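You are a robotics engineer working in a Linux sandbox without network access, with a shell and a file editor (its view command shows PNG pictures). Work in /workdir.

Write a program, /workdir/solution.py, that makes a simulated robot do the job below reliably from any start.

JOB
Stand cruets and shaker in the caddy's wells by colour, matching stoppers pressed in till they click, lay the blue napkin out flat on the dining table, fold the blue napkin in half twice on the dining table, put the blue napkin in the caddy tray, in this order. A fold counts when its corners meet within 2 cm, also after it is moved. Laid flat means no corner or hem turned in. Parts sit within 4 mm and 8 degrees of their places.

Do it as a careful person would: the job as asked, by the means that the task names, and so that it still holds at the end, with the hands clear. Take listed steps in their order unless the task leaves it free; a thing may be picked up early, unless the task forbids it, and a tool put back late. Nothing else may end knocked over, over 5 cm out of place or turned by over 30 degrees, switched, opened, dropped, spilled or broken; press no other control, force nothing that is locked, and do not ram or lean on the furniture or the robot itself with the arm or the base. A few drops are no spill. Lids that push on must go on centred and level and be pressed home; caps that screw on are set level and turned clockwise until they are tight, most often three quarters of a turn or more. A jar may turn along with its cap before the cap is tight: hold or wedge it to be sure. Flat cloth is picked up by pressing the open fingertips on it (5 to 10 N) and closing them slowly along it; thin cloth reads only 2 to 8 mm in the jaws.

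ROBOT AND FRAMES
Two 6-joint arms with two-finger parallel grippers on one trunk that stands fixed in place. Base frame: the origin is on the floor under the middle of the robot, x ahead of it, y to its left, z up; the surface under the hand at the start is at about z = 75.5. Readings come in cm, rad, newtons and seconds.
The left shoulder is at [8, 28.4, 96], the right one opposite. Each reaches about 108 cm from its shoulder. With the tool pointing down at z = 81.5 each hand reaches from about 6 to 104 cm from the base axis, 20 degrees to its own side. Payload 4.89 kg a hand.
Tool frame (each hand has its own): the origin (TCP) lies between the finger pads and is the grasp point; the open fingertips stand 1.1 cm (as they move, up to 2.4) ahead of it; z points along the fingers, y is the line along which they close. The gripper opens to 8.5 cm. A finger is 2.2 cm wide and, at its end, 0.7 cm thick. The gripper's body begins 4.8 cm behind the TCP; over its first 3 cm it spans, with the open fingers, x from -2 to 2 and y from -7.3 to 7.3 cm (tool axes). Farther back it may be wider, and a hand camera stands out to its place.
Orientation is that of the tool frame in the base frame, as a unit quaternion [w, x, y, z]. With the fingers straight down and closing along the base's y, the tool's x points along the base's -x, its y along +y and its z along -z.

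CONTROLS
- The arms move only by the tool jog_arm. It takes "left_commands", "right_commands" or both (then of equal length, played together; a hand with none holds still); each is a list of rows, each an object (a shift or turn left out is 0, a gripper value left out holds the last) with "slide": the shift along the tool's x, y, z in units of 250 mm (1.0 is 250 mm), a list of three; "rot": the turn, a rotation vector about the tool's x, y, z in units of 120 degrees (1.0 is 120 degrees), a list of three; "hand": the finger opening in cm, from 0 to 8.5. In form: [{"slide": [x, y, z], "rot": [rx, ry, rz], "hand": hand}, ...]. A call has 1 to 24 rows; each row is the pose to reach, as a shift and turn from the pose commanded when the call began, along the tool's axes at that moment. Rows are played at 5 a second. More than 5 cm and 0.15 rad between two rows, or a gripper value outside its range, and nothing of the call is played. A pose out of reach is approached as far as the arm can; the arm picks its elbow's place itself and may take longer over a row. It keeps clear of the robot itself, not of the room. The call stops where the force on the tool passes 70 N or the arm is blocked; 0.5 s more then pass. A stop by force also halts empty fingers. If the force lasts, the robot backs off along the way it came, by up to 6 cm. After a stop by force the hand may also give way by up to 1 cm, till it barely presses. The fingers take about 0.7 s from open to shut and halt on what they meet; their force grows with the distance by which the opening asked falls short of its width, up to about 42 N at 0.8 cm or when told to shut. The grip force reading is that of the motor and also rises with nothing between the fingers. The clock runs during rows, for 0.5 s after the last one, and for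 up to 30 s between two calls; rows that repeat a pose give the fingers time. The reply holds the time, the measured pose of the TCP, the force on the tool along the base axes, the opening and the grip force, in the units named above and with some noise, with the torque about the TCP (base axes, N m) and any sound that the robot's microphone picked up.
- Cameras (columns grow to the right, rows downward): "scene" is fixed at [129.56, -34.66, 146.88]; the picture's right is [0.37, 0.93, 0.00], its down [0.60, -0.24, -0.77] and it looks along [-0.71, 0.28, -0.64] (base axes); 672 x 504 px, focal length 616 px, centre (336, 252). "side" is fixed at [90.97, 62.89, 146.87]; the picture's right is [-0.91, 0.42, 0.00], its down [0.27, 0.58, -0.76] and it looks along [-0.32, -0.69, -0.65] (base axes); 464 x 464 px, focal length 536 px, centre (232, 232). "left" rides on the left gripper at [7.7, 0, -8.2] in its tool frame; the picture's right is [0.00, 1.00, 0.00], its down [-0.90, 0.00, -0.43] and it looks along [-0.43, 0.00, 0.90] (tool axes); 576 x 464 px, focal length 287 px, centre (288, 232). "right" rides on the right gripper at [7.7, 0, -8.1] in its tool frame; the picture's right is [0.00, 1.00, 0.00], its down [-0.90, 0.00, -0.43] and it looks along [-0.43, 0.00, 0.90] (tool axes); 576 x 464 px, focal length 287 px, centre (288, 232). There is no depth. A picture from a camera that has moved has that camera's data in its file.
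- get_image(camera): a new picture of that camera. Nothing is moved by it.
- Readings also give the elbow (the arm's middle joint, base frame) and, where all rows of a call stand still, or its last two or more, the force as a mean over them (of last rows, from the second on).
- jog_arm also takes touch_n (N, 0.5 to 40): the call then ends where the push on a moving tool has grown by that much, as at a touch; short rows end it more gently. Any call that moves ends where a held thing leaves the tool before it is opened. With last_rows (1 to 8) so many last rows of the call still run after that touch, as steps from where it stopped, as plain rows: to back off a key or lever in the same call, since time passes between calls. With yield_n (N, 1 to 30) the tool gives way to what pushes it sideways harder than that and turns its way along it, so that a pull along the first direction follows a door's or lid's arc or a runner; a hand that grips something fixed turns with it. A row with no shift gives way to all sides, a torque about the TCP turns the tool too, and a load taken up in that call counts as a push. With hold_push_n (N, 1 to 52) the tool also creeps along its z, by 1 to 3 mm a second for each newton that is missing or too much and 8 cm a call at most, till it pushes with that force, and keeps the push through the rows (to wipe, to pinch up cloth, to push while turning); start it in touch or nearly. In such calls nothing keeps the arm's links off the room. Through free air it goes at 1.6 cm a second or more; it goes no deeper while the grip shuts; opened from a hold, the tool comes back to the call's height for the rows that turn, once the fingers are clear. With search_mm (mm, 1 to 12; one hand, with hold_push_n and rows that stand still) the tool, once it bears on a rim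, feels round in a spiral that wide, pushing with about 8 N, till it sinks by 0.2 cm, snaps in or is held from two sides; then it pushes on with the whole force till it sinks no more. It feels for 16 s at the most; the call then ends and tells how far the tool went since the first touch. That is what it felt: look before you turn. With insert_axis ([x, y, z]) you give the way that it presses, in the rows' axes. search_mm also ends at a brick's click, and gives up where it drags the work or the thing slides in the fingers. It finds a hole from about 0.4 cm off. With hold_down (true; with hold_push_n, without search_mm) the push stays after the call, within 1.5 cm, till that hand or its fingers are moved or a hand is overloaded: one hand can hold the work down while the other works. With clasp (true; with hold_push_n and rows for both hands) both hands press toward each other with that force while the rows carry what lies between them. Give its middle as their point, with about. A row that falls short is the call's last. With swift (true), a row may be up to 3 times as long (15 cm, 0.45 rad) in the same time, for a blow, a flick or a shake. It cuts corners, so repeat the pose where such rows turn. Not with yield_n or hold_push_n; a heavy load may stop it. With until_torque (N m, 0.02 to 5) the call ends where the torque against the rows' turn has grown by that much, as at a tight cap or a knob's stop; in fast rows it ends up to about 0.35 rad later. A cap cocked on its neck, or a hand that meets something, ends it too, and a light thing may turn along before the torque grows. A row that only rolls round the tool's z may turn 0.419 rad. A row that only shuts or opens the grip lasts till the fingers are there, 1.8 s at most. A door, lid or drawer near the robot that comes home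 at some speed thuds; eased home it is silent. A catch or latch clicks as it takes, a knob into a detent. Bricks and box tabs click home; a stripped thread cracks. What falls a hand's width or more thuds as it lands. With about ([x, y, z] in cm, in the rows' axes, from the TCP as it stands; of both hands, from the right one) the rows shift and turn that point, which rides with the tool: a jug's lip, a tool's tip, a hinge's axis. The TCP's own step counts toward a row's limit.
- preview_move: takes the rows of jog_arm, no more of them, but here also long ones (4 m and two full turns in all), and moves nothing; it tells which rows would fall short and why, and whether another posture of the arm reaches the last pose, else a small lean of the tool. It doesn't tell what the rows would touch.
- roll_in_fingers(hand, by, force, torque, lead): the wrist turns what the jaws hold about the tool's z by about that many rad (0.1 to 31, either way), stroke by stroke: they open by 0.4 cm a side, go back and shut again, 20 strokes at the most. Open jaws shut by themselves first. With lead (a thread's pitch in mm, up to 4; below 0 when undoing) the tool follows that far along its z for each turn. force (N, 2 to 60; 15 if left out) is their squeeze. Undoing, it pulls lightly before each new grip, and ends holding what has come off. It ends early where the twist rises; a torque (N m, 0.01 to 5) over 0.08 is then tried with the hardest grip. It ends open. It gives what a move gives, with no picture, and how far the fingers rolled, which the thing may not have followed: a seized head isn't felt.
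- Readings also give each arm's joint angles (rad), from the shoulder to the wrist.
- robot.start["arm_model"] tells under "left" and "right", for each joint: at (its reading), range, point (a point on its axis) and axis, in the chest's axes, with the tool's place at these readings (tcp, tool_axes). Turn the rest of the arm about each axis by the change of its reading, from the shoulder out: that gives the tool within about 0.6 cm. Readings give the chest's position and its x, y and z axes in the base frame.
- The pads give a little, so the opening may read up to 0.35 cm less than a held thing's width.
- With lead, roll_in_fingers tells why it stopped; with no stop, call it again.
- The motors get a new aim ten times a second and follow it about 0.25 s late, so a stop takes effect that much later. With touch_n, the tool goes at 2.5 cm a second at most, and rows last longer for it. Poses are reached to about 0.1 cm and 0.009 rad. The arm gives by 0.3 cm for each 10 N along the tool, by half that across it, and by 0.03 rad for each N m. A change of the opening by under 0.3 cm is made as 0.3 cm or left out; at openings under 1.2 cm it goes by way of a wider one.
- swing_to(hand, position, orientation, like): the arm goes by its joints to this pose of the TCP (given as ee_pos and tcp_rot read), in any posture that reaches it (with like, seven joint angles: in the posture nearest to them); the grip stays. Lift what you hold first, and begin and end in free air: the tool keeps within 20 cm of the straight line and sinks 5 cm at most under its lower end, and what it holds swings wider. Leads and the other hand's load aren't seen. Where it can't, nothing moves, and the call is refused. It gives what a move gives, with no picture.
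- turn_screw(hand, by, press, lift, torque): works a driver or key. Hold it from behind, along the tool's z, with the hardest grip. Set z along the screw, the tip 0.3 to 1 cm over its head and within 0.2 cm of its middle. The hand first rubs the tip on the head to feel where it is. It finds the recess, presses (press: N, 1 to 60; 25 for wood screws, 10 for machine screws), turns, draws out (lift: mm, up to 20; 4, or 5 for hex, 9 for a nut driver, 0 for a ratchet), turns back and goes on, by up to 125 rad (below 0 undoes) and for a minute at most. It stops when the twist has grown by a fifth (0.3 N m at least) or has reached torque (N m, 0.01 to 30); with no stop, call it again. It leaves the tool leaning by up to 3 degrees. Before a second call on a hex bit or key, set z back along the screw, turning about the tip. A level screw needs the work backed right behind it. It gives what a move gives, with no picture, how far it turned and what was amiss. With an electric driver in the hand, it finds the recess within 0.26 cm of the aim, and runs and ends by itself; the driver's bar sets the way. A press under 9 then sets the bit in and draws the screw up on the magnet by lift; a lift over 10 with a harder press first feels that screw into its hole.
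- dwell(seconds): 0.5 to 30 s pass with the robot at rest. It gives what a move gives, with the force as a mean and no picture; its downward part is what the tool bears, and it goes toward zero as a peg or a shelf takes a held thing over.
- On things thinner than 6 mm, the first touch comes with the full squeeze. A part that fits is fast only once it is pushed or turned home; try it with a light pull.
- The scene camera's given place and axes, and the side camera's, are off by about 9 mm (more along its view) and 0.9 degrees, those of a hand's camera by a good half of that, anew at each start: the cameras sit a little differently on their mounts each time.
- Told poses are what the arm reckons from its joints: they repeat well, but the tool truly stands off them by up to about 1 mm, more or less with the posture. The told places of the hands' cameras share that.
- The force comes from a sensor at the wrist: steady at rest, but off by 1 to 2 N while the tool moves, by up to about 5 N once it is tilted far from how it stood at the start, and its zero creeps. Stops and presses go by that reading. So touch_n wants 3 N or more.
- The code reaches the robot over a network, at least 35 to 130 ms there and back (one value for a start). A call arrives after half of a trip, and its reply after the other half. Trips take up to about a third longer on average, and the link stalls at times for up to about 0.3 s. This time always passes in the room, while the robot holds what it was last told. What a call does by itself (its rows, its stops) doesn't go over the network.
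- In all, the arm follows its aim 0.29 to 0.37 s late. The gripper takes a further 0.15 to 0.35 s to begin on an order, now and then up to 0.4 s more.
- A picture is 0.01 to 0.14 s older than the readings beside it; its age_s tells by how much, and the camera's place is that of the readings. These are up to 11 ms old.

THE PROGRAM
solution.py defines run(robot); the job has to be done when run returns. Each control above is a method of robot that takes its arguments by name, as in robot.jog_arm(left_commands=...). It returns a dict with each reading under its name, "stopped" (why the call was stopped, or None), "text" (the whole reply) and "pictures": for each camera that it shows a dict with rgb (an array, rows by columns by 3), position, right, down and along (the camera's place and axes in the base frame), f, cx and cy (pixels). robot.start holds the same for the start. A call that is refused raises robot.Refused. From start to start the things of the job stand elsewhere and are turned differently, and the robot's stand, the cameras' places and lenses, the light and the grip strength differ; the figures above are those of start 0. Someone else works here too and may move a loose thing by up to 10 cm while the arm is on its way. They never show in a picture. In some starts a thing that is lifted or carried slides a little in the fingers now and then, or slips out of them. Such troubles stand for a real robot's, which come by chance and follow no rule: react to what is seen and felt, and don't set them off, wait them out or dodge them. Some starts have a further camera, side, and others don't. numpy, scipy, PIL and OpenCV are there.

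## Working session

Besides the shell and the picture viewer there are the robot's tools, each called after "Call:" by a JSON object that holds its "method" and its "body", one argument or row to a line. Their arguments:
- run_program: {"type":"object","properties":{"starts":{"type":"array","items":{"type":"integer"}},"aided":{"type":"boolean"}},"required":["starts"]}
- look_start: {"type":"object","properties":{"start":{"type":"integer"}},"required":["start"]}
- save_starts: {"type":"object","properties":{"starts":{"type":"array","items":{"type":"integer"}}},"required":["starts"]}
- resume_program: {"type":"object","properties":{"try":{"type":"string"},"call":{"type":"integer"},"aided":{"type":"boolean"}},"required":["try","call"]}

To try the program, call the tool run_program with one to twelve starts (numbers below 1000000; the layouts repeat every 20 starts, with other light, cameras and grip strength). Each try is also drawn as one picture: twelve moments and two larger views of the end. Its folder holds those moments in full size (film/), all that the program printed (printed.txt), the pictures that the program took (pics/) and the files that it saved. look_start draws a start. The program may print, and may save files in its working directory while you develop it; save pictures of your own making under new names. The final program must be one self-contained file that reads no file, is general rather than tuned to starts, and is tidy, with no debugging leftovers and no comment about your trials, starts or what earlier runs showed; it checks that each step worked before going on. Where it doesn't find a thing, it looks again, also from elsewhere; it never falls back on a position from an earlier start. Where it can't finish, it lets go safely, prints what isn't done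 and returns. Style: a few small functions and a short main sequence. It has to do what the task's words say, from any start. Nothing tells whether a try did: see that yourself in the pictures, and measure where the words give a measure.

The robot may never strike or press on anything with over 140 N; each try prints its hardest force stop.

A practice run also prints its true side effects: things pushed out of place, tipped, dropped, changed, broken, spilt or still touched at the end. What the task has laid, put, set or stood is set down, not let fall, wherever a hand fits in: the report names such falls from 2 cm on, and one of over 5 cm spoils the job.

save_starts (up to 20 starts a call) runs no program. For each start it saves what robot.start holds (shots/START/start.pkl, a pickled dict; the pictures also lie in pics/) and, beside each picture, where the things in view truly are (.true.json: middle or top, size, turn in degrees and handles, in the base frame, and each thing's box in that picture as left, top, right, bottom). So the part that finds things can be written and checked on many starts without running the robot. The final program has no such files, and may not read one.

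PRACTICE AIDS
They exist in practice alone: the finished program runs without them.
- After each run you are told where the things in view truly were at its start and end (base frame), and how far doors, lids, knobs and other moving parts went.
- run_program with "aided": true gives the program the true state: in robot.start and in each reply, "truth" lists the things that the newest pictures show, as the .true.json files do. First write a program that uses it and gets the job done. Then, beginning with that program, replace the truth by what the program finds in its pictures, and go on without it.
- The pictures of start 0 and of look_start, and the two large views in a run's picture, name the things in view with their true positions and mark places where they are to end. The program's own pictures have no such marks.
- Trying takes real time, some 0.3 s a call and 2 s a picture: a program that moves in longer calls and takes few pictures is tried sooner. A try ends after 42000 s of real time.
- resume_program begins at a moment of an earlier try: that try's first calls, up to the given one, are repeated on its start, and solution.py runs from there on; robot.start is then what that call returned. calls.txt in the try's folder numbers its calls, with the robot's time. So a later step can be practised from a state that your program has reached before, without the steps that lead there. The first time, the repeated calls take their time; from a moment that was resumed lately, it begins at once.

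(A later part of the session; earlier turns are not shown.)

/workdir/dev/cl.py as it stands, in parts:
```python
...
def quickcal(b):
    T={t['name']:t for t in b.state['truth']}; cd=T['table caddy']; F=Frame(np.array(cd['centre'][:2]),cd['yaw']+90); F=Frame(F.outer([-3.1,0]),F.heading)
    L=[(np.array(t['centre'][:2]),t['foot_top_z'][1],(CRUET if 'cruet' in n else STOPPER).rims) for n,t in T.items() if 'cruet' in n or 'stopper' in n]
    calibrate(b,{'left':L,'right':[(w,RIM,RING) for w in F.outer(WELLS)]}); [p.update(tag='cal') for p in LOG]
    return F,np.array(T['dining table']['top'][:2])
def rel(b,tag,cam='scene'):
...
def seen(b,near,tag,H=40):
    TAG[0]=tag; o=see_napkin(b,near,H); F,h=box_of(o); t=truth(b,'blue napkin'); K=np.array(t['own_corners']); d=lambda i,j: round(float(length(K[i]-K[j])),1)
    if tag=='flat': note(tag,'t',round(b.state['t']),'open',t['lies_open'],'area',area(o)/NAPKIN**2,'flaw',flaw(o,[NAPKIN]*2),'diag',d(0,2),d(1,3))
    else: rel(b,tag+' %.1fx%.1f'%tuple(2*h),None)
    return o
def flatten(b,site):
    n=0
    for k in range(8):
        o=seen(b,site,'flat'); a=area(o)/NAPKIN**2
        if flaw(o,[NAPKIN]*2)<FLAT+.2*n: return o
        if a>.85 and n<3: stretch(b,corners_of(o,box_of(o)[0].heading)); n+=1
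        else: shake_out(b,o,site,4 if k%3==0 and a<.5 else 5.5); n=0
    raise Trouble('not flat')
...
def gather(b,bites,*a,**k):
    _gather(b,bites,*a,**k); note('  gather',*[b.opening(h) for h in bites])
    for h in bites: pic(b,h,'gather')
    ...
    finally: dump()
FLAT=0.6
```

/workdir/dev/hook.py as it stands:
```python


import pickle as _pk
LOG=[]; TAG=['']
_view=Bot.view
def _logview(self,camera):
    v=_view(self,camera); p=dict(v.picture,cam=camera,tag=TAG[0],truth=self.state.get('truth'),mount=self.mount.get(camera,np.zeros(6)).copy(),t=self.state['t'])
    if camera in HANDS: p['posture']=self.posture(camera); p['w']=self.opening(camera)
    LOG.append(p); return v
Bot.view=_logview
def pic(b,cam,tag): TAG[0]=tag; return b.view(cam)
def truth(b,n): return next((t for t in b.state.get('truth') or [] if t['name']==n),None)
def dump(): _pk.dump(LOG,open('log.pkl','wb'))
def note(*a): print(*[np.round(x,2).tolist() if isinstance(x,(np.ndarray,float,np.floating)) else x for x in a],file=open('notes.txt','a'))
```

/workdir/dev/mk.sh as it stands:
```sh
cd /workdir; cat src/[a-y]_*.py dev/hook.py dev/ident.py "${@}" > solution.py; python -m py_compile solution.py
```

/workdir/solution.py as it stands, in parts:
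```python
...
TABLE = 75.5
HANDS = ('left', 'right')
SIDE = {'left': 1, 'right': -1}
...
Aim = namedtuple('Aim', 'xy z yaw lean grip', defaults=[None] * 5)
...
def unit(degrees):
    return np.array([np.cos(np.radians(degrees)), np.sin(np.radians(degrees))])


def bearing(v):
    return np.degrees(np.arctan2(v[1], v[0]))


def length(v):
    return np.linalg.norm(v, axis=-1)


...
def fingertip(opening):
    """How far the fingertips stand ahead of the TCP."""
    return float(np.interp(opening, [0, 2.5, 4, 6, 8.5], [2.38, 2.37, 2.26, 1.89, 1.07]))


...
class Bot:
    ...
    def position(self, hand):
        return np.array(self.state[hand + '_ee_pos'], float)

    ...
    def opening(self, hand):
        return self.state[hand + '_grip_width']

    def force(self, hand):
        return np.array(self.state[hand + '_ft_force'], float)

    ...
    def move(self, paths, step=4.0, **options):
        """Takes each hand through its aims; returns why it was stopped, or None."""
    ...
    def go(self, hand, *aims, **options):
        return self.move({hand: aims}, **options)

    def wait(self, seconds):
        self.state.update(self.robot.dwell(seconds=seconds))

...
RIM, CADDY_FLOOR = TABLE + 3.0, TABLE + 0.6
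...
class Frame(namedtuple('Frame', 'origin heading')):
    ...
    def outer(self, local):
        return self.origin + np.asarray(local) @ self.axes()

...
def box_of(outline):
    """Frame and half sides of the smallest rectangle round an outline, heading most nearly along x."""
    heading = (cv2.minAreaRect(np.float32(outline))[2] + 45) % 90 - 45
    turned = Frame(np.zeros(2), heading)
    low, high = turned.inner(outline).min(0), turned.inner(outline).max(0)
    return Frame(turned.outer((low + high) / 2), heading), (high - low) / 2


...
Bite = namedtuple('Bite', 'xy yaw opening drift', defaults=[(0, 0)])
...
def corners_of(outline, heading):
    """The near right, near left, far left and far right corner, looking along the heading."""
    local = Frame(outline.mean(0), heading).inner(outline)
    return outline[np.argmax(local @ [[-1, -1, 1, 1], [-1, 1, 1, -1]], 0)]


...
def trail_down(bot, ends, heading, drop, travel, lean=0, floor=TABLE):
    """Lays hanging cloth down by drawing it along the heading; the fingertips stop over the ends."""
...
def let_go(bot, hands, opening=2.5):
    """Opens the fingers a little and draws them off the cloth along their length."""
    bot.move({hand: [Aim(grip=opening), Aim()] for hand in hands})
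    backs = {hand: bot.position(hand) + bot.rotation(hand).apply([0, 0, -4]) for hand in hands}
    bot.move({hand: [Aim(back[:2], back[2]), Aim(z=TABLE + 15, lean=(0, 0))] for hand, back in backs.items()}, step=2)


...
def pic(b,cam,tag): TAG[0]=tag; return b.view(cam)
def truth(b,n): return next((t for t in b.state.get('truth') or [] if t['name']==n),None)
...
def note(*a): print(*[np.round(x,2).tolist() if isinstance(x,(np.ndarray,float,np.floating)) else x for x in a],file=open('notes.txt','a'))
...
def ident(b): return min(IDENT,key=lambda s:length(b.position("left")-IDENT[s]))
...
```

```bash
cd /workdir; cat src/b_find.py; cat src/c_survey.py
```

```text
# Outlines of the parts: (height, radius) from the foot up, the span that has the part's
# colour, and the circles that show on top of it.
Shape = namedtuple('Shape', 'outline coloured rims')
CRUET = Shape([(0, 1.9), (5.4, 1.9), (6.6, 1.15), (8.0, 1.1)], (0, 8.0), (1.1, 0.68))
SHAKER = Shape([(0, 1.9), (4.1, 1.9), (5.0, 1.35), (5.9, 1.35), (6.4, 0.9)], (0, 5.0), (0.9,))
STOPPER = Shape([(0, 0.65), (0.8, 0.65), (0.81, 1.1), (1.75, 1.1), (2.0, 0.92)], (0.8, 2.0), (0.92,))

Sighting = namedtuple('Sighting', 'score xy tilt heading')


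def ramp(values, zero, one):
    return np.clip((values - zero) / (one - zero), 0, 1)


def likeness(image, colour):
    """How much each pixel looks like the colour, from 0 to 1."""
    red, green, blue = np.moveaxis(cv2.GaussianBlur(image.astype(np.float32), (0, 0), 1), -1, 0)
    light = np.maximum(np.maximum(red, green), blue)
    warm = (red - blue) / (light + 12)
    if colour == 'red':
        return ramp((green - blue) / np.maximum(red - blue, 1), 0.24, 0.14) * ramp((red - green) / (light + 12), 0.2, 0.4)
    if colour == 'green':
        return ramp((green - np.maximum(red, blue)) / (light + 12), -0.05, 0.08)
    if colour == 'blue':
        return ramp(-warm, 0.05, 0.2)
    if colour == 'yellow':
        return ramp((green - blue) / (light + 12), 0.35, 0.5) * ramp(green / (red + 1), 0.68, 0.76)
    grey = ramp(warm, 0.42, 0.22) * ramp(warm, -0.25, -0.1) * ramp((green - red) / (light + 12), 0.15, 0.08)
    return grey * (ramp(light, 90, 140) if colour == 'white' else ramp(light, 140, 90))


def edges(image, floor):
    """Edge strength and doubled edge direction as complex numbers of size up to 1."""
    down, across = np.gradient(cv2.GaussianBlur(image.astype(np.float32), (0, 0), 1.1), axis=(0, 1))
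    doubled = np.atleast_3d((down + 1j * across) ** 2).sum(2)
    size = np.sqrt(np.abs(doubled))
    return doubled / (size * (size + floor) + 1e-9)


def correlate(image, kernel):
    return sum(cv2.filter2D(part(image).astype(np.float32), -1, part(kernel).astype(np.float32),
                            borderType=cv2.BORDER_CONSTANT) for part in (np.real, np.imag))


def peak(scores):
    return np.unravel_index(np.argmax(scores), scores.shape)


def find_circles(view, near, z, radii, reach, cell=0.04):
    """Score and centre of the best set of level, concentric circles at height z."""
    points = grid(near, reach + max(radii) + 0.3, cell)
    offsets = grid((0, 0), max(radii) + 0.2, cell) @ [1, 1j]
    weights = sum(np.exp(-0.5 * ((abs(offsets) - radius) / (1.5 * cell)) ** 2) for radius in radii)
    kernel = weights / weights.sum() * np.exp(2j * np.angle(offsets))
    scores = correlate(edges(16 * np.sqrt(view.sample(at_height(points, z))), 150 * cell), kernel)
    best = peak(scores * (length(points - near) <= reach))
    return scores[best], points[best]


def height_of(shape):
    return shape.outline[-1][0]


def middle_height(shape, tilt):
    """How high the middle of a part lies above what it rests on."""
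    up, out = np.cos(np.radians(tilt)), np.sin(np.radians(tilt))
    return max(radius * out - (h - height_of(shape) / 2) * up for h, radius in shape.outline)


def draw(view, shape, middle, tilt, heading, plane, cell):
    """Shades of the part's faces, and its coloured area, as seen on a level grid of points."""
    frame = Rotation.from_euler('yz', [tilt, heading], degrees=True)
    ring = unit(np.arange(0, 360, 15)).T
    shades, paint = np.zeros((2,) + plane.shape[:2], np.float32)

    def fill(circles, shade, coloured):
        points = middle + frame.apply(np.vstack([at_height(ring * r, h - height_of(shape) / 2) for h, r in circles]))
        flat = (view.on_plane(view.pixels(points), plane[0, 0, 2]) - plane[0, 0, :2]) / cell
        hull = cv2.convexHull(np.int32(16 * flat[:, ::-1]))
        cv2.fillConvexPoly(shades, hull, shade, shift=4)
        cv2.fillConvexPoly(paint, hull, float(coloured), shift=4)

    sections = list(zip(shape.outline, shape.outline[1:]))
    top_in_view = frame.apply([0, 0, 1]) @ (view.eye - middle) > 0
    for low, high in sections if top_in_view else sections[::-1]:
        coloured = shape.coloured[0] <= low[0] and high[0] <= shape.coloured[1]
        fill([low, high], 1.0 if coloured else 2.0, coloured)
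    for k, radius in enumerate(shape.rims if top_in_view else ()):
        fill([(height_of(shape), radius)], 2.0 - k, k == 0 and shape is not SHAKER)
    return shades, paint


def match(view, shape, colour, place, floor, poses):
    """Which of the poses best explains the colour and the edges about a place."""
    cell, size = (0.07, 3.2) if shape is STOPPER else (0.14, 8.5)
    plane = at_height(grid(place, size, cell), floor + shape.outline[0][1])
    like, seen = likeness(view.sample(plane, view.masked), colour), edges(16 * np.sqrt(view.sample(plane)), 4)
    pixels, close = view.pixels(plane), length(plane[..., :2] - place) < 0.3 * size
    sightings = []
    for tilt, heading in poses:
        z = floor + middle_height(shape, tilt)
        middle = at_height(view.on_plane(pixels[len(pixels) // 2, len(pixels) // 2], z), z)
        shades, paint = draw(view, shape, middle, tilt, heading, plane, cell)
        wide, narrow = (cv2.dilate(np.float32(shades > 0), np.ones((n, n))) for n in (11, 3))
        lines = edges(shades, 0.1)
        contrast = correlate(like, paint / paint.sum() - (wide - narrow) / (wide - narrow).sum())
        scores = np.sqrt(ramp(contrast, 0, 1)) * correlate(seen, lines / abs(lines).sum()) * close
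        sightings.append(Sighting(scores.max(), view.on_plane(pixels[peak(scores)], z), tilt, heading))
    return max(sightings, key=lambda sighting: sighting.score)


def candidates(view, shape, colour, near, reach, floor):
    """Places within reach of near where the colour stands out at the part's size."""
    cell, radius = 0.2, max(r for _, r in shape.outline)
    points = grid(near, reach + 4, cell)
    like = likeness(view.sample(at_height(points, floor + shape.outline[0][1]), view.masked), colour)
    blobs = cv2.GaussianBlur(like, (0, 0), 0.7 * radius / cell) - cv2.GaussianBlur(like, (0, 0), 1.6 * radius / cell)
    blobs *= (blobs == cv2.dilate(blobs, np.ones((9, 9)))) * (length(points - near) < reach + 3)
    return points[blobs > 0.05][np.argsort(-blobs[blobs > 0.05])[:8]]


def sight(view, shape, colour, near, reach, floor_at, allowed=lambda xy: True):
    """The part's most likely pose in the picture: standing, lying or on its head."""
    level, slanted = ((0, 180), (63, 90)) if shape is STOPPER else ((0,), (90,))

    def poses(headings):
        return [(tilt, 0) for tilt in level] + [(tilt, heading) for tilt in slanted for heading in headings]

    rough = [(match(view, shape, colour, place, floor_at(place), poses(range(0, 360, 30))), place)
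             for place in candidates(view, shape, colour, near, reach, floor_at(near))]
    rough = [pair for pair in rough if allowed(pair[0].xy)]
    if not rough:
        return Sighting(0, np.asarray(near), 0, 0)
    best = max(rough, key=lambda pair: pair[0].score)[0]
    middle = at_height(best.xy, floor_at(best.xy) + middle_height(shape, best.tilt))
    place = view.on_plane(view.pixels(middle), floor_at(best.xy) + shape.outline[0][1])
    return match(view, shape, colour, place, floor_at(best.xy), poses(range(0, 360, 10)))


# The caddy: a tray with a row of four wells ahead of it. Places are given from the tray's middle.
RIM, CADDY_FLOOR = TABLE + 3.0, TABLE + 0.6
TRAY_HALF, WALL = np.array([9.3, 10.0]), 0.8
WELLS = np.array([(13.3, 5.2 * k) for k in (-1.5, -0.5, 0.5, 1.5)])
RING = (2.0, 2.3)
BOTTLES = {'black': CRUET, 'red': CRUET, 'green': SHAKER, 'white': CRUET}


class Frame(namedtuple('Frame', 'origin heading')):
    """A place and a direction on the table."""

    def axes(self):
        return np.array([unit(self.heading), unit(self.heading + 90)])

    def outer(self, local):
        return self.origin + np.asarray(local) @ self.axes()

    def inner(self, xy):
        return (np.asarray(xy) - self.origin) @ self.axes().T


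def match_caddy(view, near, reach, headings, cell):
    """Score and frame of the best fit of the caddy's rims to the picture's edges."""
    points = grid(near, reach + 19, cell)
    seen = edges(16 * np.sqrt(view.sample(at_height(points, RIM))), 4)
    fits = []
    for heading in headings:
        local = Frame(np.zeros(2), heading).inner(grid((0, 0), 19, cell))
        walls = abs((abs(local) - TRAY_HALF).max(-1) - WALL / 2) - WALL / 2
        rings = abs(length(local[:, :, None] - WELLS).min(-1) - np.mean(RING)) - np.ptp(RING) / 2
        lines = edges(ramp(np.minimum(walls, rings), cell / 2, -cell / 2), 0.1)
        scores = correlate(seen, lines / abs(lines).sum()) * (length(points - near) <= reach)
        fits.append((scores.max(), Frame(points[peak(scores)], heading)))
    return max(fits, key=lambda fit: fit[0])


def find_caddy(view, near, reach):
    _, rough = match_caddy(view, near, reach, range(-180, 180, 4), 0.3)
    return match_caddy(view, rough.origin, 1.5, rough.heading + np.arange(-4, 4.1, 0.5), 0.12)


def well_colours(view, caddy):
    """Which well has which colour."""
    rings = caddy.outer(WELLS)[:, None] + np.mean(RING) * unit(np.arange(0, 360, 6)).T
    likes = [view.sample(at_height(rings, RIM - 0.2), likeness(view.rgb, colour)).mean(1) for colour in BOTTLES]
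    return dict(zip(BOTTLES, linear_sum_assignment(likes, maximize=True)[1]))


def largest_patch(mask, points):
    """The outline of the largest patch of a mask over a grid of points; empty if there is none."""
    patches = cv2.morphologyEx(np.uint8(mask), cv2.MORPH_OPEN, np.ones((3, 3)))
    contours = cv2.findContours(patches, cv2.RETR_EXTERNAL, cv2.CHAIN_APPROX_NONE)[0]
    if not contours:
        return np.zeros((0, 2))
    columns, rows = max(contours, key=cv2.contourArea)[:, 0].T
    return points[rows, columns]


def area(outline):
    return cv2.contourArea(np.float32(outline)) if len(outline) else 0.0


def box_of(outline):
    """Frame and half sides of the smallest rectangle round an outline, heading most nearly along x."""
    heading = (cv2.minAreaRect(np.float32(outline))[2] + 45) % 90 - 45
    turned = Frame(np.zeros(2), heading)
    low, high = turned.inner(outline).min(0), turned.inner(outline).max(0)
    return Frame(turned.outer((low + high) / 2), heading), (high - low) / 2


def look_aim(hand, xy, height, yaw):
    """Where a hand has a place in good view from so high above the table."""
    return Aim(xy + unit(yaw) * (7.7 - 0.24 * height), TABLE + height - 8.2, yaw, (0, 0), OPEN)


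def look(bot, hand, xy, height=32, yaw=0):
    aim = look_aim(hand, xy, height, yaw)
    bot.go(hand, Aim(z=max(bot.position(hand)[2], min(aim.z, 94))), aim, Aim())
    return bot.view(hand)


def calibrate(bot, marks):
    """Finds how the hand cameras sit on their mounts from circles (xy, z, radii) seen from several sides."""
    views = {hand: [] for hand in marks}
    middles = {hand: np.mean([mark[0] for mark in marks[hand]], 0) for hand in marks}
    for shift, height, yaw in (((0, 0), 26, -90), ((0, 11), 34, 0), ((-5, -9), 26, 0), ((0, 0), 26, 90)):
        bot.move({hand: [look_aim(hand, middles[hand] + shift, height, yaw), Aim()] for hand in marks})
        for hand in marks:
            views[hand].append(bot.view(hand).picture)
    for hand in marks:
        bot.mount[hand], _ = fit_mount(views[hand], marks[hand])


def fit_mount(pictures, marks):
    """The camera's correction under which all pictures agree on the marks' places, and how well they do."""
    fit = np.r_[np.zeros(6), np.ravel([mark[0] for mark in marks])]
    for reach in (1.8, 0.5):
        seen = []
        for picture in pictures:
            view = View(picture, fit[:6])
            for k, (_, z, radii) in enumerate(marks):
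                score, xy = find_circles(view, fit[6 + 2 * k:8 + 2 * k], z, radii, reach)
                seen += [(picture, k, view.pixels(at_height(xy, z)), z)] if score > 0.15 else []

        def misses(x):
            gaps = [View(picture, x[:6]).on_plane(pixel, z) - x[6 + 2 * k:8 + 2 * k] for picture, k, pixel, z in seen]
            return np.r_[np.ravel(gaps) / 0.05, x[:3] / 0.5, x[3:6] / 0.009]

        fit = least_squares(misses, least_squares(misses, fit, loss='soft_l1').x, loss='cauchy').x
    return fit[:6], (abs(misses(fit)[:-6]) < 3).sum() / (2 * len(pictures) * len(marks))


def park(bot, hand):
    rest = np.array([55, 52 * SIDE[hand]])
    if length(bot.position(hand)[:2] - rest) > 1:
        bot.go(hand, Aim(z=max(bot.position(hand)[2], 94)), Aim(rest, 100, 0, (0, 0), OPEN))
```

```bash
cd /workdir; cat dev/e36.py; cat dev/e34.py; cat dev/e24.py; cat dev/sh.py; cat dev/mock.py; cat dev/ident.py
```

```text
def KK(b): b.wait(.5); return np.array(truth(b,'blue napkin')['own_corners'])
def undo(b,bites,push=4):
    b.move({h:[Aim(q.xy+np.multiply(q.drift,1-g/q.opening),grip=g) for g in (0,*np.arange(1.3,q.opening,.7),*[q.opening]*3)] for h,q in bites.items()},hold_push_n=push)
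    b.move({h:[Aim(z=TABLE+12)] for h in bites},step=2)
def rehang(b,site):
    o=seen(b,site,'half'); A,B,C,D=corners_of(o,box_of(o)[0].heading); v=unit(bearing(B-A)); u=unit(bearing(v)-90)
    gather(b,{h:Bite(p-SIDE[h]*2.2*v+1.3*u,bearing(v)-90-90*SIDE[h],4,2*u) for h,p in (('left',B),('right',A))},10)
    half=length(b.position('left')-b.position('right'))/2
    b.move({k:[Aim(z=TABLE+19),Aim(site+(0,SIDE[k]*half),yaw=-90*SIDE[k])] for k in HANDS},step=2); rel(b,'hang',None)
    trail_down(b,{k:site+(-6.5,SIDE[k]*half) for k in HANDS},180,13,19,30); let_go(b,HANDS); rel(b,'relaid',None)
def study(b,site,trials,sweep):
    for k,T in enumerate(trials):
        K=KK(b)[:,:2]; A,B,C,D=K; v=unit(bearing(B+C-A-D)); u=unit(bearing(v)-90); off=(k%3-1)*2.5*v
        if sweep: inner,N=T; W=inner+2; q=Bite(K.mean(0)+off+u*(W/2-inner),bearing(u)+90,W,-u*W/2)
        else: inset,W,N=T; q=Bite(K.mean(0)+off-u*inset,bearing(u),W)
        _gather(b,{'right':q},N); w=b.opening('right'); d=(KK(b)[:,:2]-K)@v; z=b.position('right')[2]
        b.go('right',Aim(z=z+5),step=1); w2=b.opening('right'); d2=(KK(b)[:,:2]-K)@v
        if sweep: pic(b,'right','sweep')
        note('T',T,'top %.1f/%.1f low %.1f/%.1f'%(d[3],-d[2],d[0],-d[1]),'lifted top %.1f/%.1f low %.1f/%.1f'%(d2[3],-d2[2],d2[0],-d2[1]),w,w2)
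        b.go('right',Aim(z=z+.2),step=1); undo(b,{'right':q}); rehang(b,site)
def nip(b,h,y,e,lean=42,W=7):
    d=np.array([np.sin(np.radians(lean)),-np.cos(np.radians(lean))]); P=np.array([e-.4,TABLE+.35])
    at=lambda back,g:(lambda p:Aim((p[0],y),p[1],-90*SIDE[h],(-lean,0),g))(P-(fingertip(g)+back)*d)
    b.go(h,at(12,W),at(4,W)); b.go(h,at(0,W),step=1); pic(b,h,'nip0')
    b.go(h,*[at(0,g) for g in (6,5,4,3,2,1.3,0,0)]); pic(b,h,'nip1'); note('nip',b.opening(h),b.force(h))
def planY(b,site,e,o,drape):
    A,B,C,D=corners_of(o,box_of(o)[0].heading); v=unit(bearing(B+C-A-D))
    gather(b,{h:Bite(p-SIDE[h]*2*v+(.25,0),bearing(v)-90-90*SIDE[h],4) for h,p in (('left',(B+C)/2),('right',(A+D)/2))},13)
    half=length(b.position('left')-b.position('right'))/2
    b.move({k:[Aim(z=TABLE+19),Aim(site+(0,SIDE[k]*half),yaw=-90*SIDE[k])] for k in HANDS},step=2); rel(b,'hang',None)
    trail_down(b,{k:np.array([e+(10 if drape else 14.5),site[1]+SIDE[k]*half]) for k in HANDS},0,12.7,18.7,20); let_go(b,HANDS); note(KK(b)-[e,0,TABLE]); rel(b,'laid')
    if not drape:
        push=KK(b)[:,0].mean()-e+3
        b.move({k:[Aim((e+20,site[1]+SIDE[k]*8),TABLE+6,-90*SIDE[k],(0,0),0),Aim(z=TABLE+2.5)] for k in HANDS},step=2)
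        sp=KK(b)[:,0].mean()+14.6+.7
        b.move({k:[Aim((sp-push,site[1]+SIDE[k]*8)),Aim(),Aim((sp-push+1,site[1]+SIDE[k]*8)),Aim(z=TABLE+10)] for k in HANDS},step=.7); note(KK(b)-[e,0,TABLE]); rel(b,'pushed')
    o=seen(b,np.array([e+5,site[1]]),'half'); F,hs=box_of(o); y=F.origin[1]; far=F.origin[0]+hs[0]
    nip(b,'left',y,e); note(KK(b)-[e,0,TABLE])
    gather(b,{'right':Bite(np.array([far-2,y]),180,4.5)},10); rel(b,'pinch2')
    p={h:b.position(h) for h in HANDS}
    b.move({h:[Aim(z=p[h][2]+16)] for h in HANDS},step=2); rel(b,'hang2'); pic(b,'left','hang2')
    course=((0,15),(.3,11),(.6,6.5),(.82,2.4),(.92,1.2),(1,.9))
    yy=lambda f:y+6.5+(f-1)*19
    paths={'left':[Aim((p['left'][0],yy(f)),p['left'][2]+h) for f,h in course],'right':[Aim((p['right'][0],yy(f)+1.2),TABLE+h+2.05,lean=(0,30)) for f,h in course]}
    b.move({h:q[:1] for h,q in paths.items()},step=2); b.move({h:q[1:] for h,q in paths.items()},step=1.8); rel(b,'down2')
    let_go(b,['right']); let_go(b,['left'],1.3); note(KK(b)-[e,0,TABLE])
    o=seen(b,np.array([e+5,site[1]]),'quarter',30); park(b,'left')
    nip(b,'right',KK(b)[:,1].mean()+3,e); rel(b,'nip3')
    b.go('right',Aim(z=TABLE+24),Aim(site,lean=(0,0)),step=2); rel(b,'hang3'); b.go('right',Aim(yaw=135))
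    trail_down(b,{'right':site+6*unit(225)},225,17,19,25); pic(b,'right','down3'); let_go(b,['right']); seen(b,site,'moved',30)
def job(b):
    s=ident(b); rng=np.random.default_rng(s)
    caddy,tb=quickcal(b); e=tb[0]-40; site=np.array([e+17.5,tb[1]+0.5])
    o=flatten(b,site)
    if s in(1,3): return planY(b,site,e,o,s==1)
    fold(b,o,box_of(o)[0].heading,site,90,4,2,13,30)
    T=[(i,W,N) for i in(2,6) for W in(6,8.5) for N in(3,6,10)] if s in(0,8) else [(i,N) for i in(2.5,3.5,5) for N in(5,10,18)]
    study(b,site,[T[i] for i in rng.permutation(len(T))],s not in(0,8))
def carry(b,site,kind,inner,W,pin,push,o):
    A,B,C,D=Q=corners_of(o,box_of(o)[0].heading)
    if kind=='corner': p,u,hd,L=D,unit(bearing(D-B)),-45,20.5
    if kind=='spine': p,u,hd,L=(A+B)/2,unit(bearing(A+B-C-D)),180,14.5
    yaw=lambda h:(h+45)%180-135
    gather(b,{'right':Bite(p+u*(W/2-inner),yaw(bearing(u)),W,-u*W/2*pin)},push); rel(b,'pinch3',None)
    b.go('right',Aim(z=TABLE+L+5),Aim(site,yaw=yaw(hd)),step=2); rel(b,'hang3')
    trail_down(b,{'right':site+(L/2-inner/2)*unit(hd)},hd,L-inner,L,20); pic(b,'right','down3'); let_go(b,['right'])
    return seen(b,site,'moved',30)
def job(b):
    s=ident(b)
    V={0:(4,15,'spine',3.5,4,1,15),2:(5,15,'corner',4.5,7,1,15),8:(6,15,'spine',4.5,4,0,15),9:(5,20,'corner',6.5,5,0,18),15:(7,15,'spine',4.5,5,1,15),18:(6,20,'corner',7,8,1,20)}[s]; note(V); W2,P2,*K=V
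    caddy,tb=quickcal(b); e=tb[0]-40; site=np.array([e+17.5,tb[1]+0.5])
    o=flatten(b,site)
    fold(b,o,box_of(o)[0].heading,site,45,4,2,16,30)
    o=seen(b,site,'half')
    fold(b,o,box_of(o)[0].heading%90,site,90,W2,1.7,P2,30)
    o=seen(b,site,'quarter',30)
    for k in range(3):
        o=carry(b,site,*K,o); Q=np.array(truth(b,'blue napkin')['own_corners'])
        if length(Q[:,None]-Q).max()>7: break
class Skip(Exception): pass
def brief(t): return t and (t['centre'],t['tilt'])
def segdist(P,a,b):
    d=b-a; k=np.clip((P-a)@d/max(d@d,1e-9),0,1); return length(P-a-k[:,None]*d)
def rect(t,z):
    g=grid([0,0],.5,.05).reshape(-1,2)*t['size'][:2]; u=unit(t['yaw']); return at_height(t['centre'][:2]+g[:,:1]*u+g[:,1:]*[-u[1],u[0]],z)
class W: pass
def obstacles(w,skip):
    o=[w.fixed]
    for n,t in w.things.items():
        if n!=skip: o.append(at_height(t['centre'][:2]+t['size'][0]/2*np.array([unit(a) for a in range(0,360,30)]),t['foot_top_z'][1]))
    return np.vstack(o)
def route(w,name,a,b):
    O=obstacles(w,name)
    def h(a,b): return O[segdist(O[:,:2],a,b)<2.9,2].max(initial=TABLE)+2
    opts=[[a,b]]+[[a,v,b] for v in grid((a+b)/2,20,2).reshape(-1,2) if v[0]>w.near]
    r=min(opts,key=lambda r:sum((length(q-p)+4)*(h(p,q)-TABLE+2) for p,q in zip(r,r[1:])))
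    return [(p,q,h(p,q)) for p,q in zip(r,r[1:])]
def see(b,w,h,name,tag):
    pic(b,h,tag+' '+name); t=truth(b,name)
    if t is None: pic(b,'scene',tag); t=truth(b,name)
    if t is None: print('UNSEEN',name); raise Skip
    w.things[name]=t; return t
def pick(b,w,h,name,yaw,g,wo):
    for k in range(5):
        c=np.array(w.things[name]['centre'][:2]); z=w.things[name]['foot_top_z'][0]
        b.go(h,Aim(z=max(b.position(h)[2],88)),Aim(c,88,yaw,(0,0),wo))
        t=see(b,w,h,name,'over')
        if t['tilt']>10: print('LYING',name,brief(t)); raise Skip
        if length(t['centre'][:2]-c)>.25: print('MOVED',h,name,c.round(1),brief(t),b.state['t']); continue
        if b.go(h,Aim(t['centre'][:2],z+g),touch_n=6): print('DESC',name,b.position(h)); continue
        b.go(h,Aim(grip=0))
        if b.opening(h)>1: return
        print('MISS',h,name); b.go(h,Aim(grip=wo))
    raise Skip
def carry(b,w,h,name,to,g,yaw):
    legs=route(w,name,b.position(h)[:2],to); aims=[]
    for p,q,z in legs: aims+=[Aim(z=z+g,grip=0),Aim(q,grip=0,yaw=yaw)]
    note(name,h,[(q.round(0).tolist(),round(z,1)) for p,q,z in legs])
    st=b.go(h,*aims,step=3)
    if st or b.opening(h)<1:
        print('SLIP',h,name,b.state['t'],(st or '')[11:18],b.heard,b.position(h),b.opening(h),'base',round(b.position(h)[2]-g,1))
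        b.go(h,Aim(grip=6)); b.go(h,Aim(z=94,grip=OPEN)); t=see(b,w,h,name,'lost'); b.wait(2); print('  ->',brief(t),brief(see(b,w,h,name,'lost')))
        return False
    pic(b,h,'held '+name); t=truth(b,name)
    if t:
        d=np.array(t['centre'])-b.position(h); d[2]=t['foot_top_z'][0]-b.position(h)[2]+g
        if np.abs(d).max()>.2 or t['tilt']>1: print('SLID',h,name,d.round(2),t['tilt'],b.opening(h))
    return True
def run(robot):
    b=Bot(robot)
    try: job(b)
    finally: dump()
def job(b):
    w=W(); cd=truth(b,'table caddy'); tb=np.array(truth(b,'dining table')['top'][:2]); w.near=tb[0]-34
    v=View(b.state['pictures']['right'],np.zeros(6)); G=grid(tb+[-20,0],20,1); f=v.sample(at_height(G,76.5)).astype(float)
    w.fixed=np.vstack([rect(cd,78.5),rect(truth(b,'yellow drying tray'),76.6),at_height(G[((f[...,2]-f[...,0])/(f[...,2]+f[...,0]+20)>.15)],82)])
    w.things={t['name']:t for t in b.state['truth'] if any(k in t['name'] for k in('cruet','shaker','stopper'))}
    relay=tb+[-29,-13]; park={'left':Aim(relay+[5,42],98,0,(0,0),OPEN),'right':Aim(relay+[5,-28],98,0,(0,0),OPEN)}
    b.move({h:[park[h]] for h in HANDS})
    order=['sesame shaker','chili cruet','vinegar cruet','soy cruet']
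    for n,c in [('soy cruet',0),('chili cruet',0),('sesame shaker',0),('vinegar cruet',0),('white stopper','vinegar cruet'),('red stopper','chili cruet'),('black stopper','soy cruet')]:
      try:
        for k in range(5):
            h='right' if length(w.things[n]['centre'][:2]-ARM_BASE['right'])<80 else 'left'
            g,wo=(3.35,4) if c else (5.1,6) if h=='right' else (4,6)
            pick(b,w,h,n,0 if h=='left' else -90,g,wo)
            if h=='left':
                if carry(b,w,h,n,relay,g,0):
                    b.go(h,Aim(z=TABLE+g-.5),touch_n=3); b.go(h,Aim(grip=wo)); b.go(h,Aim(z=90)); see(b,w,h,n,'put')
                b.go(h,Aim(z=92),park[h]); continue
            cy=cd['yaw']+90; well=lambda: cd['centre'][:2]+10.2*unit(cd['yaw']+90)+5.2*(order.index(c or n)-1.5)*unit(cd['yaw']+180)
            if not carry(b,w,h,n,np.array(w.things[c]['centre'][:2]) if c else well(),g,cy-90): 
                b.go(h,Aim(z=92),park[h]); continue
            cd=truth(b,'table caddy') or cd
            if not c:
                b.go(h,Aim(well())); b.go(h,Aim(z=80.7),touch_n=4)
                if b.position(h)[2]>82.9:
                    b.go(h,Aim(),Aim(),hold_push_n=8,search_mm=5); print('search',n,b.position(h))
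                b.go(h,Aim(grip=5.2))
            else:
                b.go(h,Aim((truth(b,c) or w.things[c])['centre'][:2])); b.go(h,Aim(z=86),touch_n=4); z=b.position(h)[2]
                for F in (15,25,35,50):
                    b.go(h,*[Aim()]*4,hold_push_n=F)
                    if b.heard: break
                print(n[:3],z,F,b.heard,end='; ')
                b.go(h,Aim(z=b.position(h)[2]+F*.03)); b.go(h,Aim(grip=4))
            b.go(h,Aim(z=92)); see(b,w,h,n,'set'); b.go(h,park[h]); break
      except Skip:
        b.move({h:[Aim(z=96),park[h]] for h in HANDS})
from ev import *
# usage: sh.py run tags(comma; tag or cam:tag) width [half]
run,tags,w=sys.argv[1],sys.argv[2].split(','),int(sys.argv[3]); half=float(sys.argv[4]) if len(sys.argv)>4 else 20
ims=[];T=[]
fs=sorted(sum((glob.glob(f'/workdir/runs/{r}*/log.pkl') for r in run.split(',')),[]),key=lambda f:int(f.split('start')[1].split('/')[0]))
for f in fs:
    L=pickle.load(open(f,'rb'))
    for tg in tags:
        k=-1
        if '#' in tg: tg,k=tg.split('#'); k=int(k)
        P=[p for p in L if tg in(p['tag'],p['cam']+':'+p['tag'])]
        if not P or k>=len(P): ims.append(np.zeros((300,300,3))); T.append(''); continue
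        p=P[k]; v=mkview(p); t=next((t for t in p['truth'] or [] if t['name']=='blue napkin'),None)
        if t: c=np.array(t['centre'])
        else:
            m=likeness(v.masked,'blue')>.5; c=at_height(v.on_plane(np.median(np.argwhere(m),0)[::-1],76),76) if m.any() else np.array([65,0,76])
        if p['cam'] in HANDS and p['posture'][2]>88: im=v.sample(at_height(grid(c[:2],half,half/200)[::-1,::-1],75.8))
        elif p['cam'] in HANDS: im=v.rgb[:,56:520]
        else: im=cv2.getRectSubPix(v.rgb,(int(2*half*v.f/length(c-v.eye)),)*2,tuple(map(float,v.pixels(c))))
        ims.append(im); T.append(f.split('start')[1].split('/')[0]+' '+tg)
ims[0]=cv2.resize(ims[0],(300,300))
mont(ims,len(tags) if len(tags)>3 else len(tags)*(8//len(tags) if len(tags)>1 else 6),w,tags=T)
# smoke test: kinematic robot, pictures are the start's scene picture warped over the table plane
import sys,pickle,json,glob,runpy,os,numpy as np,cv2
from scipy.spatial.transform import Rotation as R
S=int(sys.argv[1]) if len(sys.argv)>1 else 0
st=pickle.load(open(f'/workdir/shots/{S}/start.pkl','rb')); T=json.load(open(glob.glob(f'/workdir/shots/{S}/pics/*scene.true.json')[0])); T=T if isinstance(T,list) else T['things']
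class Robot:
    class Refused(Exception): pass
    def __init__(s): s.start=dict(st,truth=T); s.s={k:v for k,v in s.start.items() if k!='pictures'}; s.n=0
    def rep(s,**k): s.n+=1; s.s['t']+=1; assert s.n<4000; return dict(s.s,**{'stopped':None,'text':'','heard':None,**k})
    def pose(s,h): return np.array(s.s[h+'_ee_pos']),R.from_quat(np.roll(s.s[h+'_tcp_rot'],-1))
    def jog_arm(s,**k):
        for h in('left','right'):
            rows=k.get(h+'_commands')
            if rows is None: continue
            assert 1<=len(rows)<=24; p,r=s.pose(h); lp,lr=p,r; json.dumps(rows)
            for w in rows:
                q=p+r.apply(np.array(w['slide'])*25); u=r*R.from_rotvec(np.radians(120)*np.array(w['rot']))
                if np.linalg.norm(q-lp)>5 or (lr.inv()*u).magnitude()>.15: raise s.Refused('row too long')
                lp,lr=q,u
                if 'hand' in w: assert 0<=w['hand']<=8.5; s.s[h+'_grip_width']=max(w['hand'],.3)
            s.s[h+'_ee_pos']=lp.tolist(); s.s[h+'_tcp_rot']=np.roll(lr.as_quat(),1).tolist()
        return s.rep()
    def dwell(s,seconds): assert .5<=seconds<=30; return s.rep()
    def preview_move(s,**k): return s.rep()
    def get_image(s,camera):
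        if camera in('scene','side'): return s.rep(pictures={camera:st['pictures'][camera]})
        p,r=s.pose(camera); c=dict(position=p+r.apply([7.7,0,-8.2]),right=r.apply([0,1,0]),down=r.apply([-.9026,0,-.4305]),along=r.apply([-.4305,0,.9026]),f=287,cx=288,cy=232)
        u,v=np.meshgrid(np.arange(576)-287.5,np.arange(464)-231.5); d=c['along']+(u[...,None]*c['right']+v[...,None]*c['down'])/287
        X=c['position']+d*(78-c['position'][2])/d[...,2:]; q=st['pictures']['scene']; D=X-q['position']; z=D@q['along']
        c['rgb']=cv2.remap(q['rgb'],np.float32(q['cx']+q['f']*(D@q['right'])/z),np.float32(q['cy']+q['f']*(D@q['down'])/z),1,borderValue=(120,65,35))
        return s.rep(pictures={camera:c})
os.makedirs('/tmp/mock',exist_ok=True); os.chdir('/tmp/mock'); open('notes.txt','w')
r=Robot(); runpy.run_path('/workdir/solution.py')['run'](r); print('mock ok',r.n,'calls')
IDENT={0: [59.5, 36.4, 103.4], 1: [69.6, 33.8, 103.7], 2: [61.4, 28.1, 105.0], 3: [62.8, 31.6, 108.0], 4: [59.9, 23.0, 106.7], 5: [51.6, 21.9, 109.6], 6: [56.0, 25.1, 107.4], 7: [55.0, 32.7, 100.2], 8: [52.5, 19.6, 108.6], 9: [53.1, 17.9, 107.7], 10: [61.6, 27.5, 107.4], 11: [57.6, 34.2, 104.5], 12: [67.2, 43.9, 101.2], 13: [59.4, 21.0, 101.2], 14: [66.1, 32.3, 108.9], 15: [52.2, 20.3, 100.3], 16: [64.9, 29.6, 103.5], 17: [54.7, 32.8, 109.3], 18: [51.3, 36.8, 102.7], 19: [64.9, 39.8, 108.7]}
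def ident(b): return min(IDENT,key=lambda s:length(b.position("left")-IDENT[s]))
```

View /workdir/start0/pics/000_scene.png

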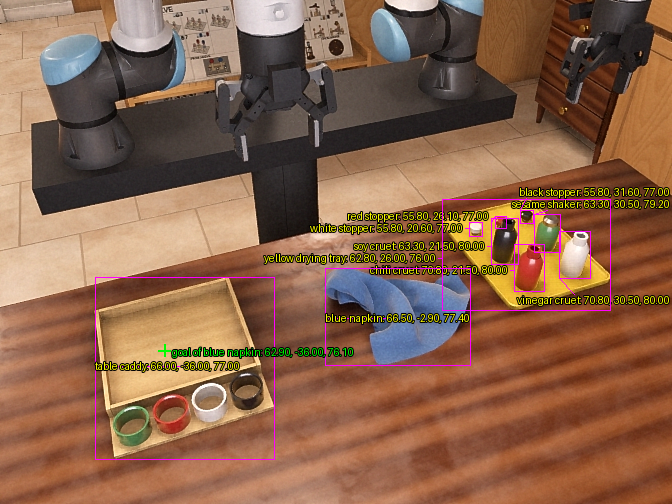

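```bash
cd /workdir; cat > dev/e37.py <<'EOF'
def KK(b,e=0): b.wait(.5); return np.array(truth(b,'blue napkin')['own_corners'])-[e,0,TABLE]
def feel_edge(b,h,x,y):
    b.go(h,Aim(z=max(b.position(h)[2],90)),Aim((x,y),TABLE+8,-90*SIDE[h],(0,0),0))
    b.go(h,Aim(z=TABLE+.8),touch_n=4); b.go(h,Aim((x+12,y)),step=.4,touch_n=3)
    p=b.position(h); b.wait(.5); note('edge',h,p,b.force(h)); b.go(h,Aim((x,y)),Aim(z=92)); return p[0]+.7
def tipaim(tip,z,w,lean,heading=0,yaw=None):
    """lower finger's tip at (tip,z); the tool points along heading"""
    a,u=unit(lean); f=fingertip(w)
    return Aim(np.asarray(tip)+unit(heading)*(w/2*a-f*u),z+w/2*u+f*a,yaw,-lean*unit(heading),w)
def nip(b,h,ex,y,yaw,OH,lean=42):
    T=lambda dx,dz,w:tipaim((ex+dx,y),TABLE+dz,w,lean,0,yaw)
    b.go(h,T(-OH-2,8,7),T(-OH-1.5,0,7),T(-OH-1,-3.3,7),step=3); pic(b,h,'nip0')
    b.go(h,T(-1.3,-3.3,7),T(-.3,.2,7),step=.7); pic(b,h,'nip1')
    b.go(h,*[T(-.3,.2,g) for g in (6.3,5.6,4.9,4.2,3.5,2.8,2.1,1.3,0,0)]); pic(b,h,'nip2'); note('nip',b.opening(h),b.force(h),KK(b,ex))
def job(b):
    s=ident(b); OH,HT={0:(3,9),3:(3.7,9),2:(2.5,8),8:(3,11)}[s]
    caddy,tb=quickcal(b); e=tb[0]-40; site=np.array([e+17.5,tb[1]+0.5])
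    ex=feel_edge(b,'right',e-8,site[1]-12); note('e',e,ex)
    o=flatten(b,site)
    A,B,C,D=corners_of(o,box_of(o)[0].heading); v=unit(bearing(B+C-A-D))
    gather(b,{h:Bite(p-SIDE[h]*2*v+(.25,0),bearing(v)-90-90*SIDE[h],4) for h,p in (('left',(B+C)/2),('right',(A+D)/2))},13)
    half=length(b.position('left')-b.position('right'))/2
    b.move({k:[Aim(z=TABLE+19),Aim(site+(0,SIDE[k]*half),yaw=-90*SIDE[k])] for k in HANDS},step=2); rel(b,'hang',None)
    trail_down(b,{k:np.array([ex-OH+12.5,site[1]+SIDE[k]*half]) for k in HANDS},0,12.7,17,30); let_go(b,['right']); note(KK(b,ex)); rel(b,'laid')
    K=KK(b); yl,yr=K[K[:,1]>site[1],1].mean(),K[K[:,1]<site[1],1].mean()
    nip(b,'right',ex,yl-2,90,OH); rel(b,'pinch2')
    P={h:b.position(h) for h in HANDS}; mid=(yl+yr)/2
    th=np.radians(np.arange(15,181,15))
    paths={h:[Aim((P[h][0]-SIDE[h]*.7*np.sin(t),mid+(P[h][1]-mid)*np.cos(t)),P[h][2]+HT*np.sin(t)+.7*t/np.pi,SIDE[h]*(np.degrees(t)-90),grip=0) for t in th] for h in HANDS}
    b.move({h:q[:6] for h,q in paths.items()}); rel(b,'hang2'); pic(b,'right','hang2')
    b.move({h:q[6:] for h,q in paths.items()}); rel(b,'down2'); pic(b,'right','down2'); note(KK(b,ex))
    p=b.position('right'); b.go('right',Aim(p[:2],p[2]+.3,grip=1.3),Aim(),Aim(p[:2]-(5,0)),Aim(z=TABLE+15),step=1); rel(b,'rel2',None)
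    let_go(b,['left']); note(KK(b,ex))
    o=seen(b,np.array([ex+5,site[1]-7]),'quarter',30)
    nip(b,'right',ex,KK(b)[:,1].mean()+{0:2.5,3:7,2:4.5,8:7}[s],90,OH); rel(b,'nip3')
    p=b.position('right'); off={0:2.5,3:7,2:4.5,8:7}[s]
    b.go('right',Aim(p[:2]+(2,0),p[2]+4),Aim(p[:2]+(9,0),p[2]+13),Aim(p[:2]+(12,0),p[2]+21,lean=(0,0)),step=2); rel(b,'hang3'); pic(b,'right','hang3')
    end=caddy.outer((-7.4+OH-.3,-7.4+off))
    b.go('right',Aim(end+(13,0),yaw=90+caddy.heading),step=2.5)
    trail_down(b,{'right':end},180+caddy.heading,12.5,13,25,CADDY_FLOOR+.4); pic(b,'right','down3'); let_go(b,['right']); seen(b,caddy.origin,'moved',30); pic(b,'scene','end')
EOF
sh dev/mk.sh dev/cl.py dev/e37.py; sed -i 's/^FLAT=0.6/FLAT=99/' solution.py; python dev/mock.py 0; sh dev/mk.sh dev/cl.py dev/e37.py
```

```text
TROUBLE the napkin is not in view
mock ok 81 calls
```

Call:
{"method": "run_program", "body": {
  "starts": [0,2,3,8],
  "aided": true
}}

```text
start 0: the program ran to its end; ended at 237 s after 118 calls; force stops 0; side effects: none; picture: runs/030_start0/film.png
truly, at the start (base frame, cm): table caddy middle [66.0, -36.0, 77.0], turned -90.0 degrees; soy cruet middle [63.3, 21.5, 80.0], turned -90.0 degrees; vinegar cruet middle [70.8, 30.5, 80.0], turned -90.0 degrees; chili cruet middle [70.8, 21.5, 80.0], turned -90.0 degrees; sesame shaker middle [63.3, 30.5, 79.2], turned -90.0 degrees; black stopper middle [55.8, 31.6, 77.0], turned -90.0 degrees; white stopper middle [55.8, 20.6, 77.0], turned -90.0 degrees; red stopper middle [55.8, 26.1, 77.0], turned -90.0 degrees; blue napkin middle [66.5, -2.9, 77.4], its own corners [[57.6, -9.1, 75.7], [60.0, -0.1, 75.6], [64.3, 11.3, 77.3], [77.2, -8.7, 75.6]], 33% lying open; dining table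 top [85.0, -5.0, 75.5], turned 90.0 degrees; caddy tray top [62.9, -36.0, 76.1], turned -90.0 degrees; yellow drying tray middle [62.8, 26.0, 76.0], turned -90.0 degrees
truly, at the end (base frame, cm): table caddy middle [66.0, -36.0, 77.0], turned -90.0 degrees; soy cruet middle [63.3, 21.5, 80.0], turned -90.0 degrees; vinegar cruet middle [70.8, 30.5, 80.0], turned -90.0 degrees; chili cruet middle [70.8, 21.5, 80.0], turned -90.0 degrees; sesame shaker middle [63.3, 30.5, 79.2], turned -90.0 degrees; black stopper middle [55.8, 31.6, 77.0], turned -90.0 degrees; white stopper middle [55.8, 20.6, 77.0], turned -90.0 degrees; red stopper middle [55.8, 26.1, 77.0], turned -90.0 degrees; blue napkin middle [65.4, -34.1, 77.5], its own corners [[56.2, -33.9, 76.2], [56.7, -40.1, 76.2], [57.2, -41.4, 76.2], [57.6, -33.9, 76.3]], 29% lying open; dining table top [85.0, -5.0, 75.5], turned 90.0 degrees; caddy tray top [62.9, -36.0, 76.1], turned -90.0 degrees; yellow drying tray middle [62.8, 26.0, 76.0], turned -90.0 degrees

start 2: the program ran to its end; ended at 238 s after 118 calls; force stops 0; side effects: none; picture: runs/030_start2/film.png
truly, at the start (base frame, cm): table caddy middle [76.0, -36.0, 77.0], turned -90.0 degrees; soy cruet middle [74.6, 22.7, 80.0], turned -91.0 degrees; vinegar cruet middle [82.2, 31.7, 80.0], turned -91.0 degrees; chili cruet middle [82.1, 22.7, 80.0], turned -91.0 degrees; sesame shaker middle [74.7, 31.7, 79.2], turned -91.0 degrees; black stopper middle [67.2, 32.8, 77.0], turned -91.0 degrees; white stopper middle [67.1, 21.8, 77.0], turned -91.0 degrees; red stopper middle [67.2, 27.3, 77.0], turned -91.0 degrees; blue napkin middle [76.5, -2.9, 77.4], its own corners [[67.6, -9.1, 75.7], [70.0, -0.1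, 75.6], [74.3, 11.3, 77.3], [87.2, -8.7, 75.6]], 33% lying open; dining table top [95.0, -5.0, 75.5], turned 90.0 degrees; caddy tray top [72.9, -36.0, 76.1], turned -90.0 degrees; yellow drying tray middle [74.2, 27.2, 76.0], turned -91.0 degrees
truly, at the end (base frame, cm): table caddy middle [76.0, -36.0, 77.0], turned -90.0 degrees; soy cruet middle [74.6, 22.7, 80.0], turned -91.0 degrees; vinegar cruet middle [82.2, 31.7, 80.0], turned -91.0 degrees; chili cruet middle [82.1, 22.7, 80.0], turned -91.0 degrees; sesame shaker middle [74.7, 31.7, 79.2], turned -91.0 degrees; black stopper middle [67.2, 32.8, 77.0], turned -91.0 degrees; white stopper middle [67.1, 21.8, 77.0], turned -91.0 degrees; red stopper middle [67.2, 27.3, 77.0], turned -91.0 degrees; blue napkin middle [71.8, -39.5, 77.1], its own corners [[64.2, -46.1, 76.8], [70.7, -37.9, 76.9], [65.5, -42.1, 80.2], [65.3, -44.6, 76.2]], 22% lying open; dining table top [95.0, -5.0, 75.5], turned 90.0 degrees; caddy tray top [72.9, -36.0, 76.1], turned -90.0 degrees; yellow drying tray middle [74.2, 27.2, 76.0], turned -91.0 degrees

start 3: the program ran to its end; ended at 195 s after 89 calls; force stops 0; side effects: blue napkin on the floor; picture: runs/030_start3/film.png
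truly, at the start (base frame, cm): table caddy middle [65.7, -36.7, 77.0], turned -91.0 degrees; soy cruet middle [63.9, 22.6, 80.0], turned -102.0 degrees; vinegar cruet middle [73.2, 29.8, 80.0], turned -102.0 degrees; chili cruet middle [71.3, 21.0, 80.0], turned -102.0 degrees; sesame shaker middle [65.8, 31.4, 79.2], turned -102.0 degrees; black stopper middle [58.7, 34.0, 77.0], turned -102.0 degrees; white stopper middle [56.4, 23.2, 77.0], turned -102.0 degrees; red stopper middle [57.6, 28.6, 77.0], turned -102.0 degrees; blue napkin middle [66.5, -2.9, 77.4], its own corners [[57.6, -9.1, 75.7], [60.0, -0.1, 75.6], [64.3, 11.3, 77.3], [77.2, -8.7, 75.6]], 33% lying open; dining table top [85.0, -5.0, 75.5], turned 90.0 degrees; caddy tray top [62.6, -36.6, 76.1], turned -91.0 degrees; yellow drying tray middle [64.4, 27.1, 76.0], turned -102.0 degrees
truly, at the end (base frame, cm): table caddy middle [65.7, -36.7, 77.0], turned -91.0 degrees; soy cruet middle [63.9, 22.6, 80.0], turned -102.0 degrees; vinegar cruet middle [73.2, 29.8, 80.0], turned -102.0 degrees; chili cruet middle [71.3, 21.0, 80.0], turned -102.0 degrees; sesame shaker middle [65.8, 31.4, 79.2], turned -102.0 degrees; black stopper middle [58.7, 34.0, 77.0], turned -102.0 degrees; white stopper middle [56.4, 23.2, 77.0], turned -102.0 degrees; red stopper middle [57.6, 28.6, 77.0], turned -102.0 degrees; blue napkin middle [42.4, -10.6, 1.1], its own corners [[36.9, -22.0, 0.1], [36.2, -11.9, 0.1], [37.2, -12.6, 0.1], [38.0, -17.8, 0.1]], 31% lying open; dining table top [85.0, -5.0, 75.5], turned 90.0 degrees; caddy tray top [62.6, -36.6, 76.1], turned -91.0 degrees; yellow drying tray middle [64.4, 27.1, 76.0], turned -102.0 degrees
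TROUBLE the napkin is not in view

start 8: the program ran to its end; ended at 379 s after 175 calls; force stops 0; side effects: none; picture: runs/030_start8/film.png
truly, at the start (base frame, cm): table caddy middle [76.0, -41.0, 77.0], turned -90.0 degrees; soy cruet middle [76.2, 16.9, 80.0], turned -94.0 degrees; vinegar cruet middle [84.3, 25.4, 80.0], turned -94.0 degrees; chili cruet middle [83.7, 16.4, 80.0], turned -94.0 degrees; sesame shaker middle [76.8, 25.9, 79.2], turned -94.0 degrees; black stopper middle [69.3, 27.3, 77.0], turned -94.0 degrees; white stopper middle [68.7, 16.4, 77.0], turned -94.0 degrees; red stopper middle [69.0, 21.9, 77.0], turned -94.0 degrees; blue napkin middle [76.5, -7.9, 77.4], its own corners [[67.6, -14.1, 75.7], [70.0, -5.1, 75.6], [74.3, 6.3, 77.3], [87.2, -13.7, 75.6]], 33% lying open; dining table top [95.0, -10.0, 75.5], turned 90.0 degrees; caddy tray top [72.9, -41.0, 76.1], turned -90.0 degrees; yellow drying tray middle [76.0, 21.4, 76.0], turned -94.0 degrees
truly, at the end (base frame, cm): table caddy middle [76.0, -41.0, 77.0], turned -90.0 degrees; soy cruet middle [76.2, 16.9, 80.0], turned -94.0 degrees; vinegar cruet middle [84.3, 25.4, 80.0], turned -94.0 degrees; chili cruet middle [83.7, 16.4, 80.0], turned -94.0 degrees; sesame shaker middle [76.8, 25.9, 79.2], turned -94.0 degrees; black stopper middle [69.3, 27.3, 77.0], turned -94.0 degrees; white stopper middle [68.7, 16.4, 77.0], turned -94.0 degrees; red stopper middle [69.0, 21.9, 77.0], turned -94.0 degrees; blue napkin middle [73.5, -43.4, 77.4], its own corners [[66.6, -44.8, 76.2], [67.9, -45.2, 77.5], [66.5, -45.5, 76.9], [69.6, -41.3, 76.1]], 19% lying open; dining table top [95.0, -10.0, 75.5], turned 90.0 degrees; caddy tray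 top [72.9, -41.0, 76.1], turned -90.0 degrees; yellow drying tray middle [76.0, 21.4, 76.0], turned -94.0 degrees
```

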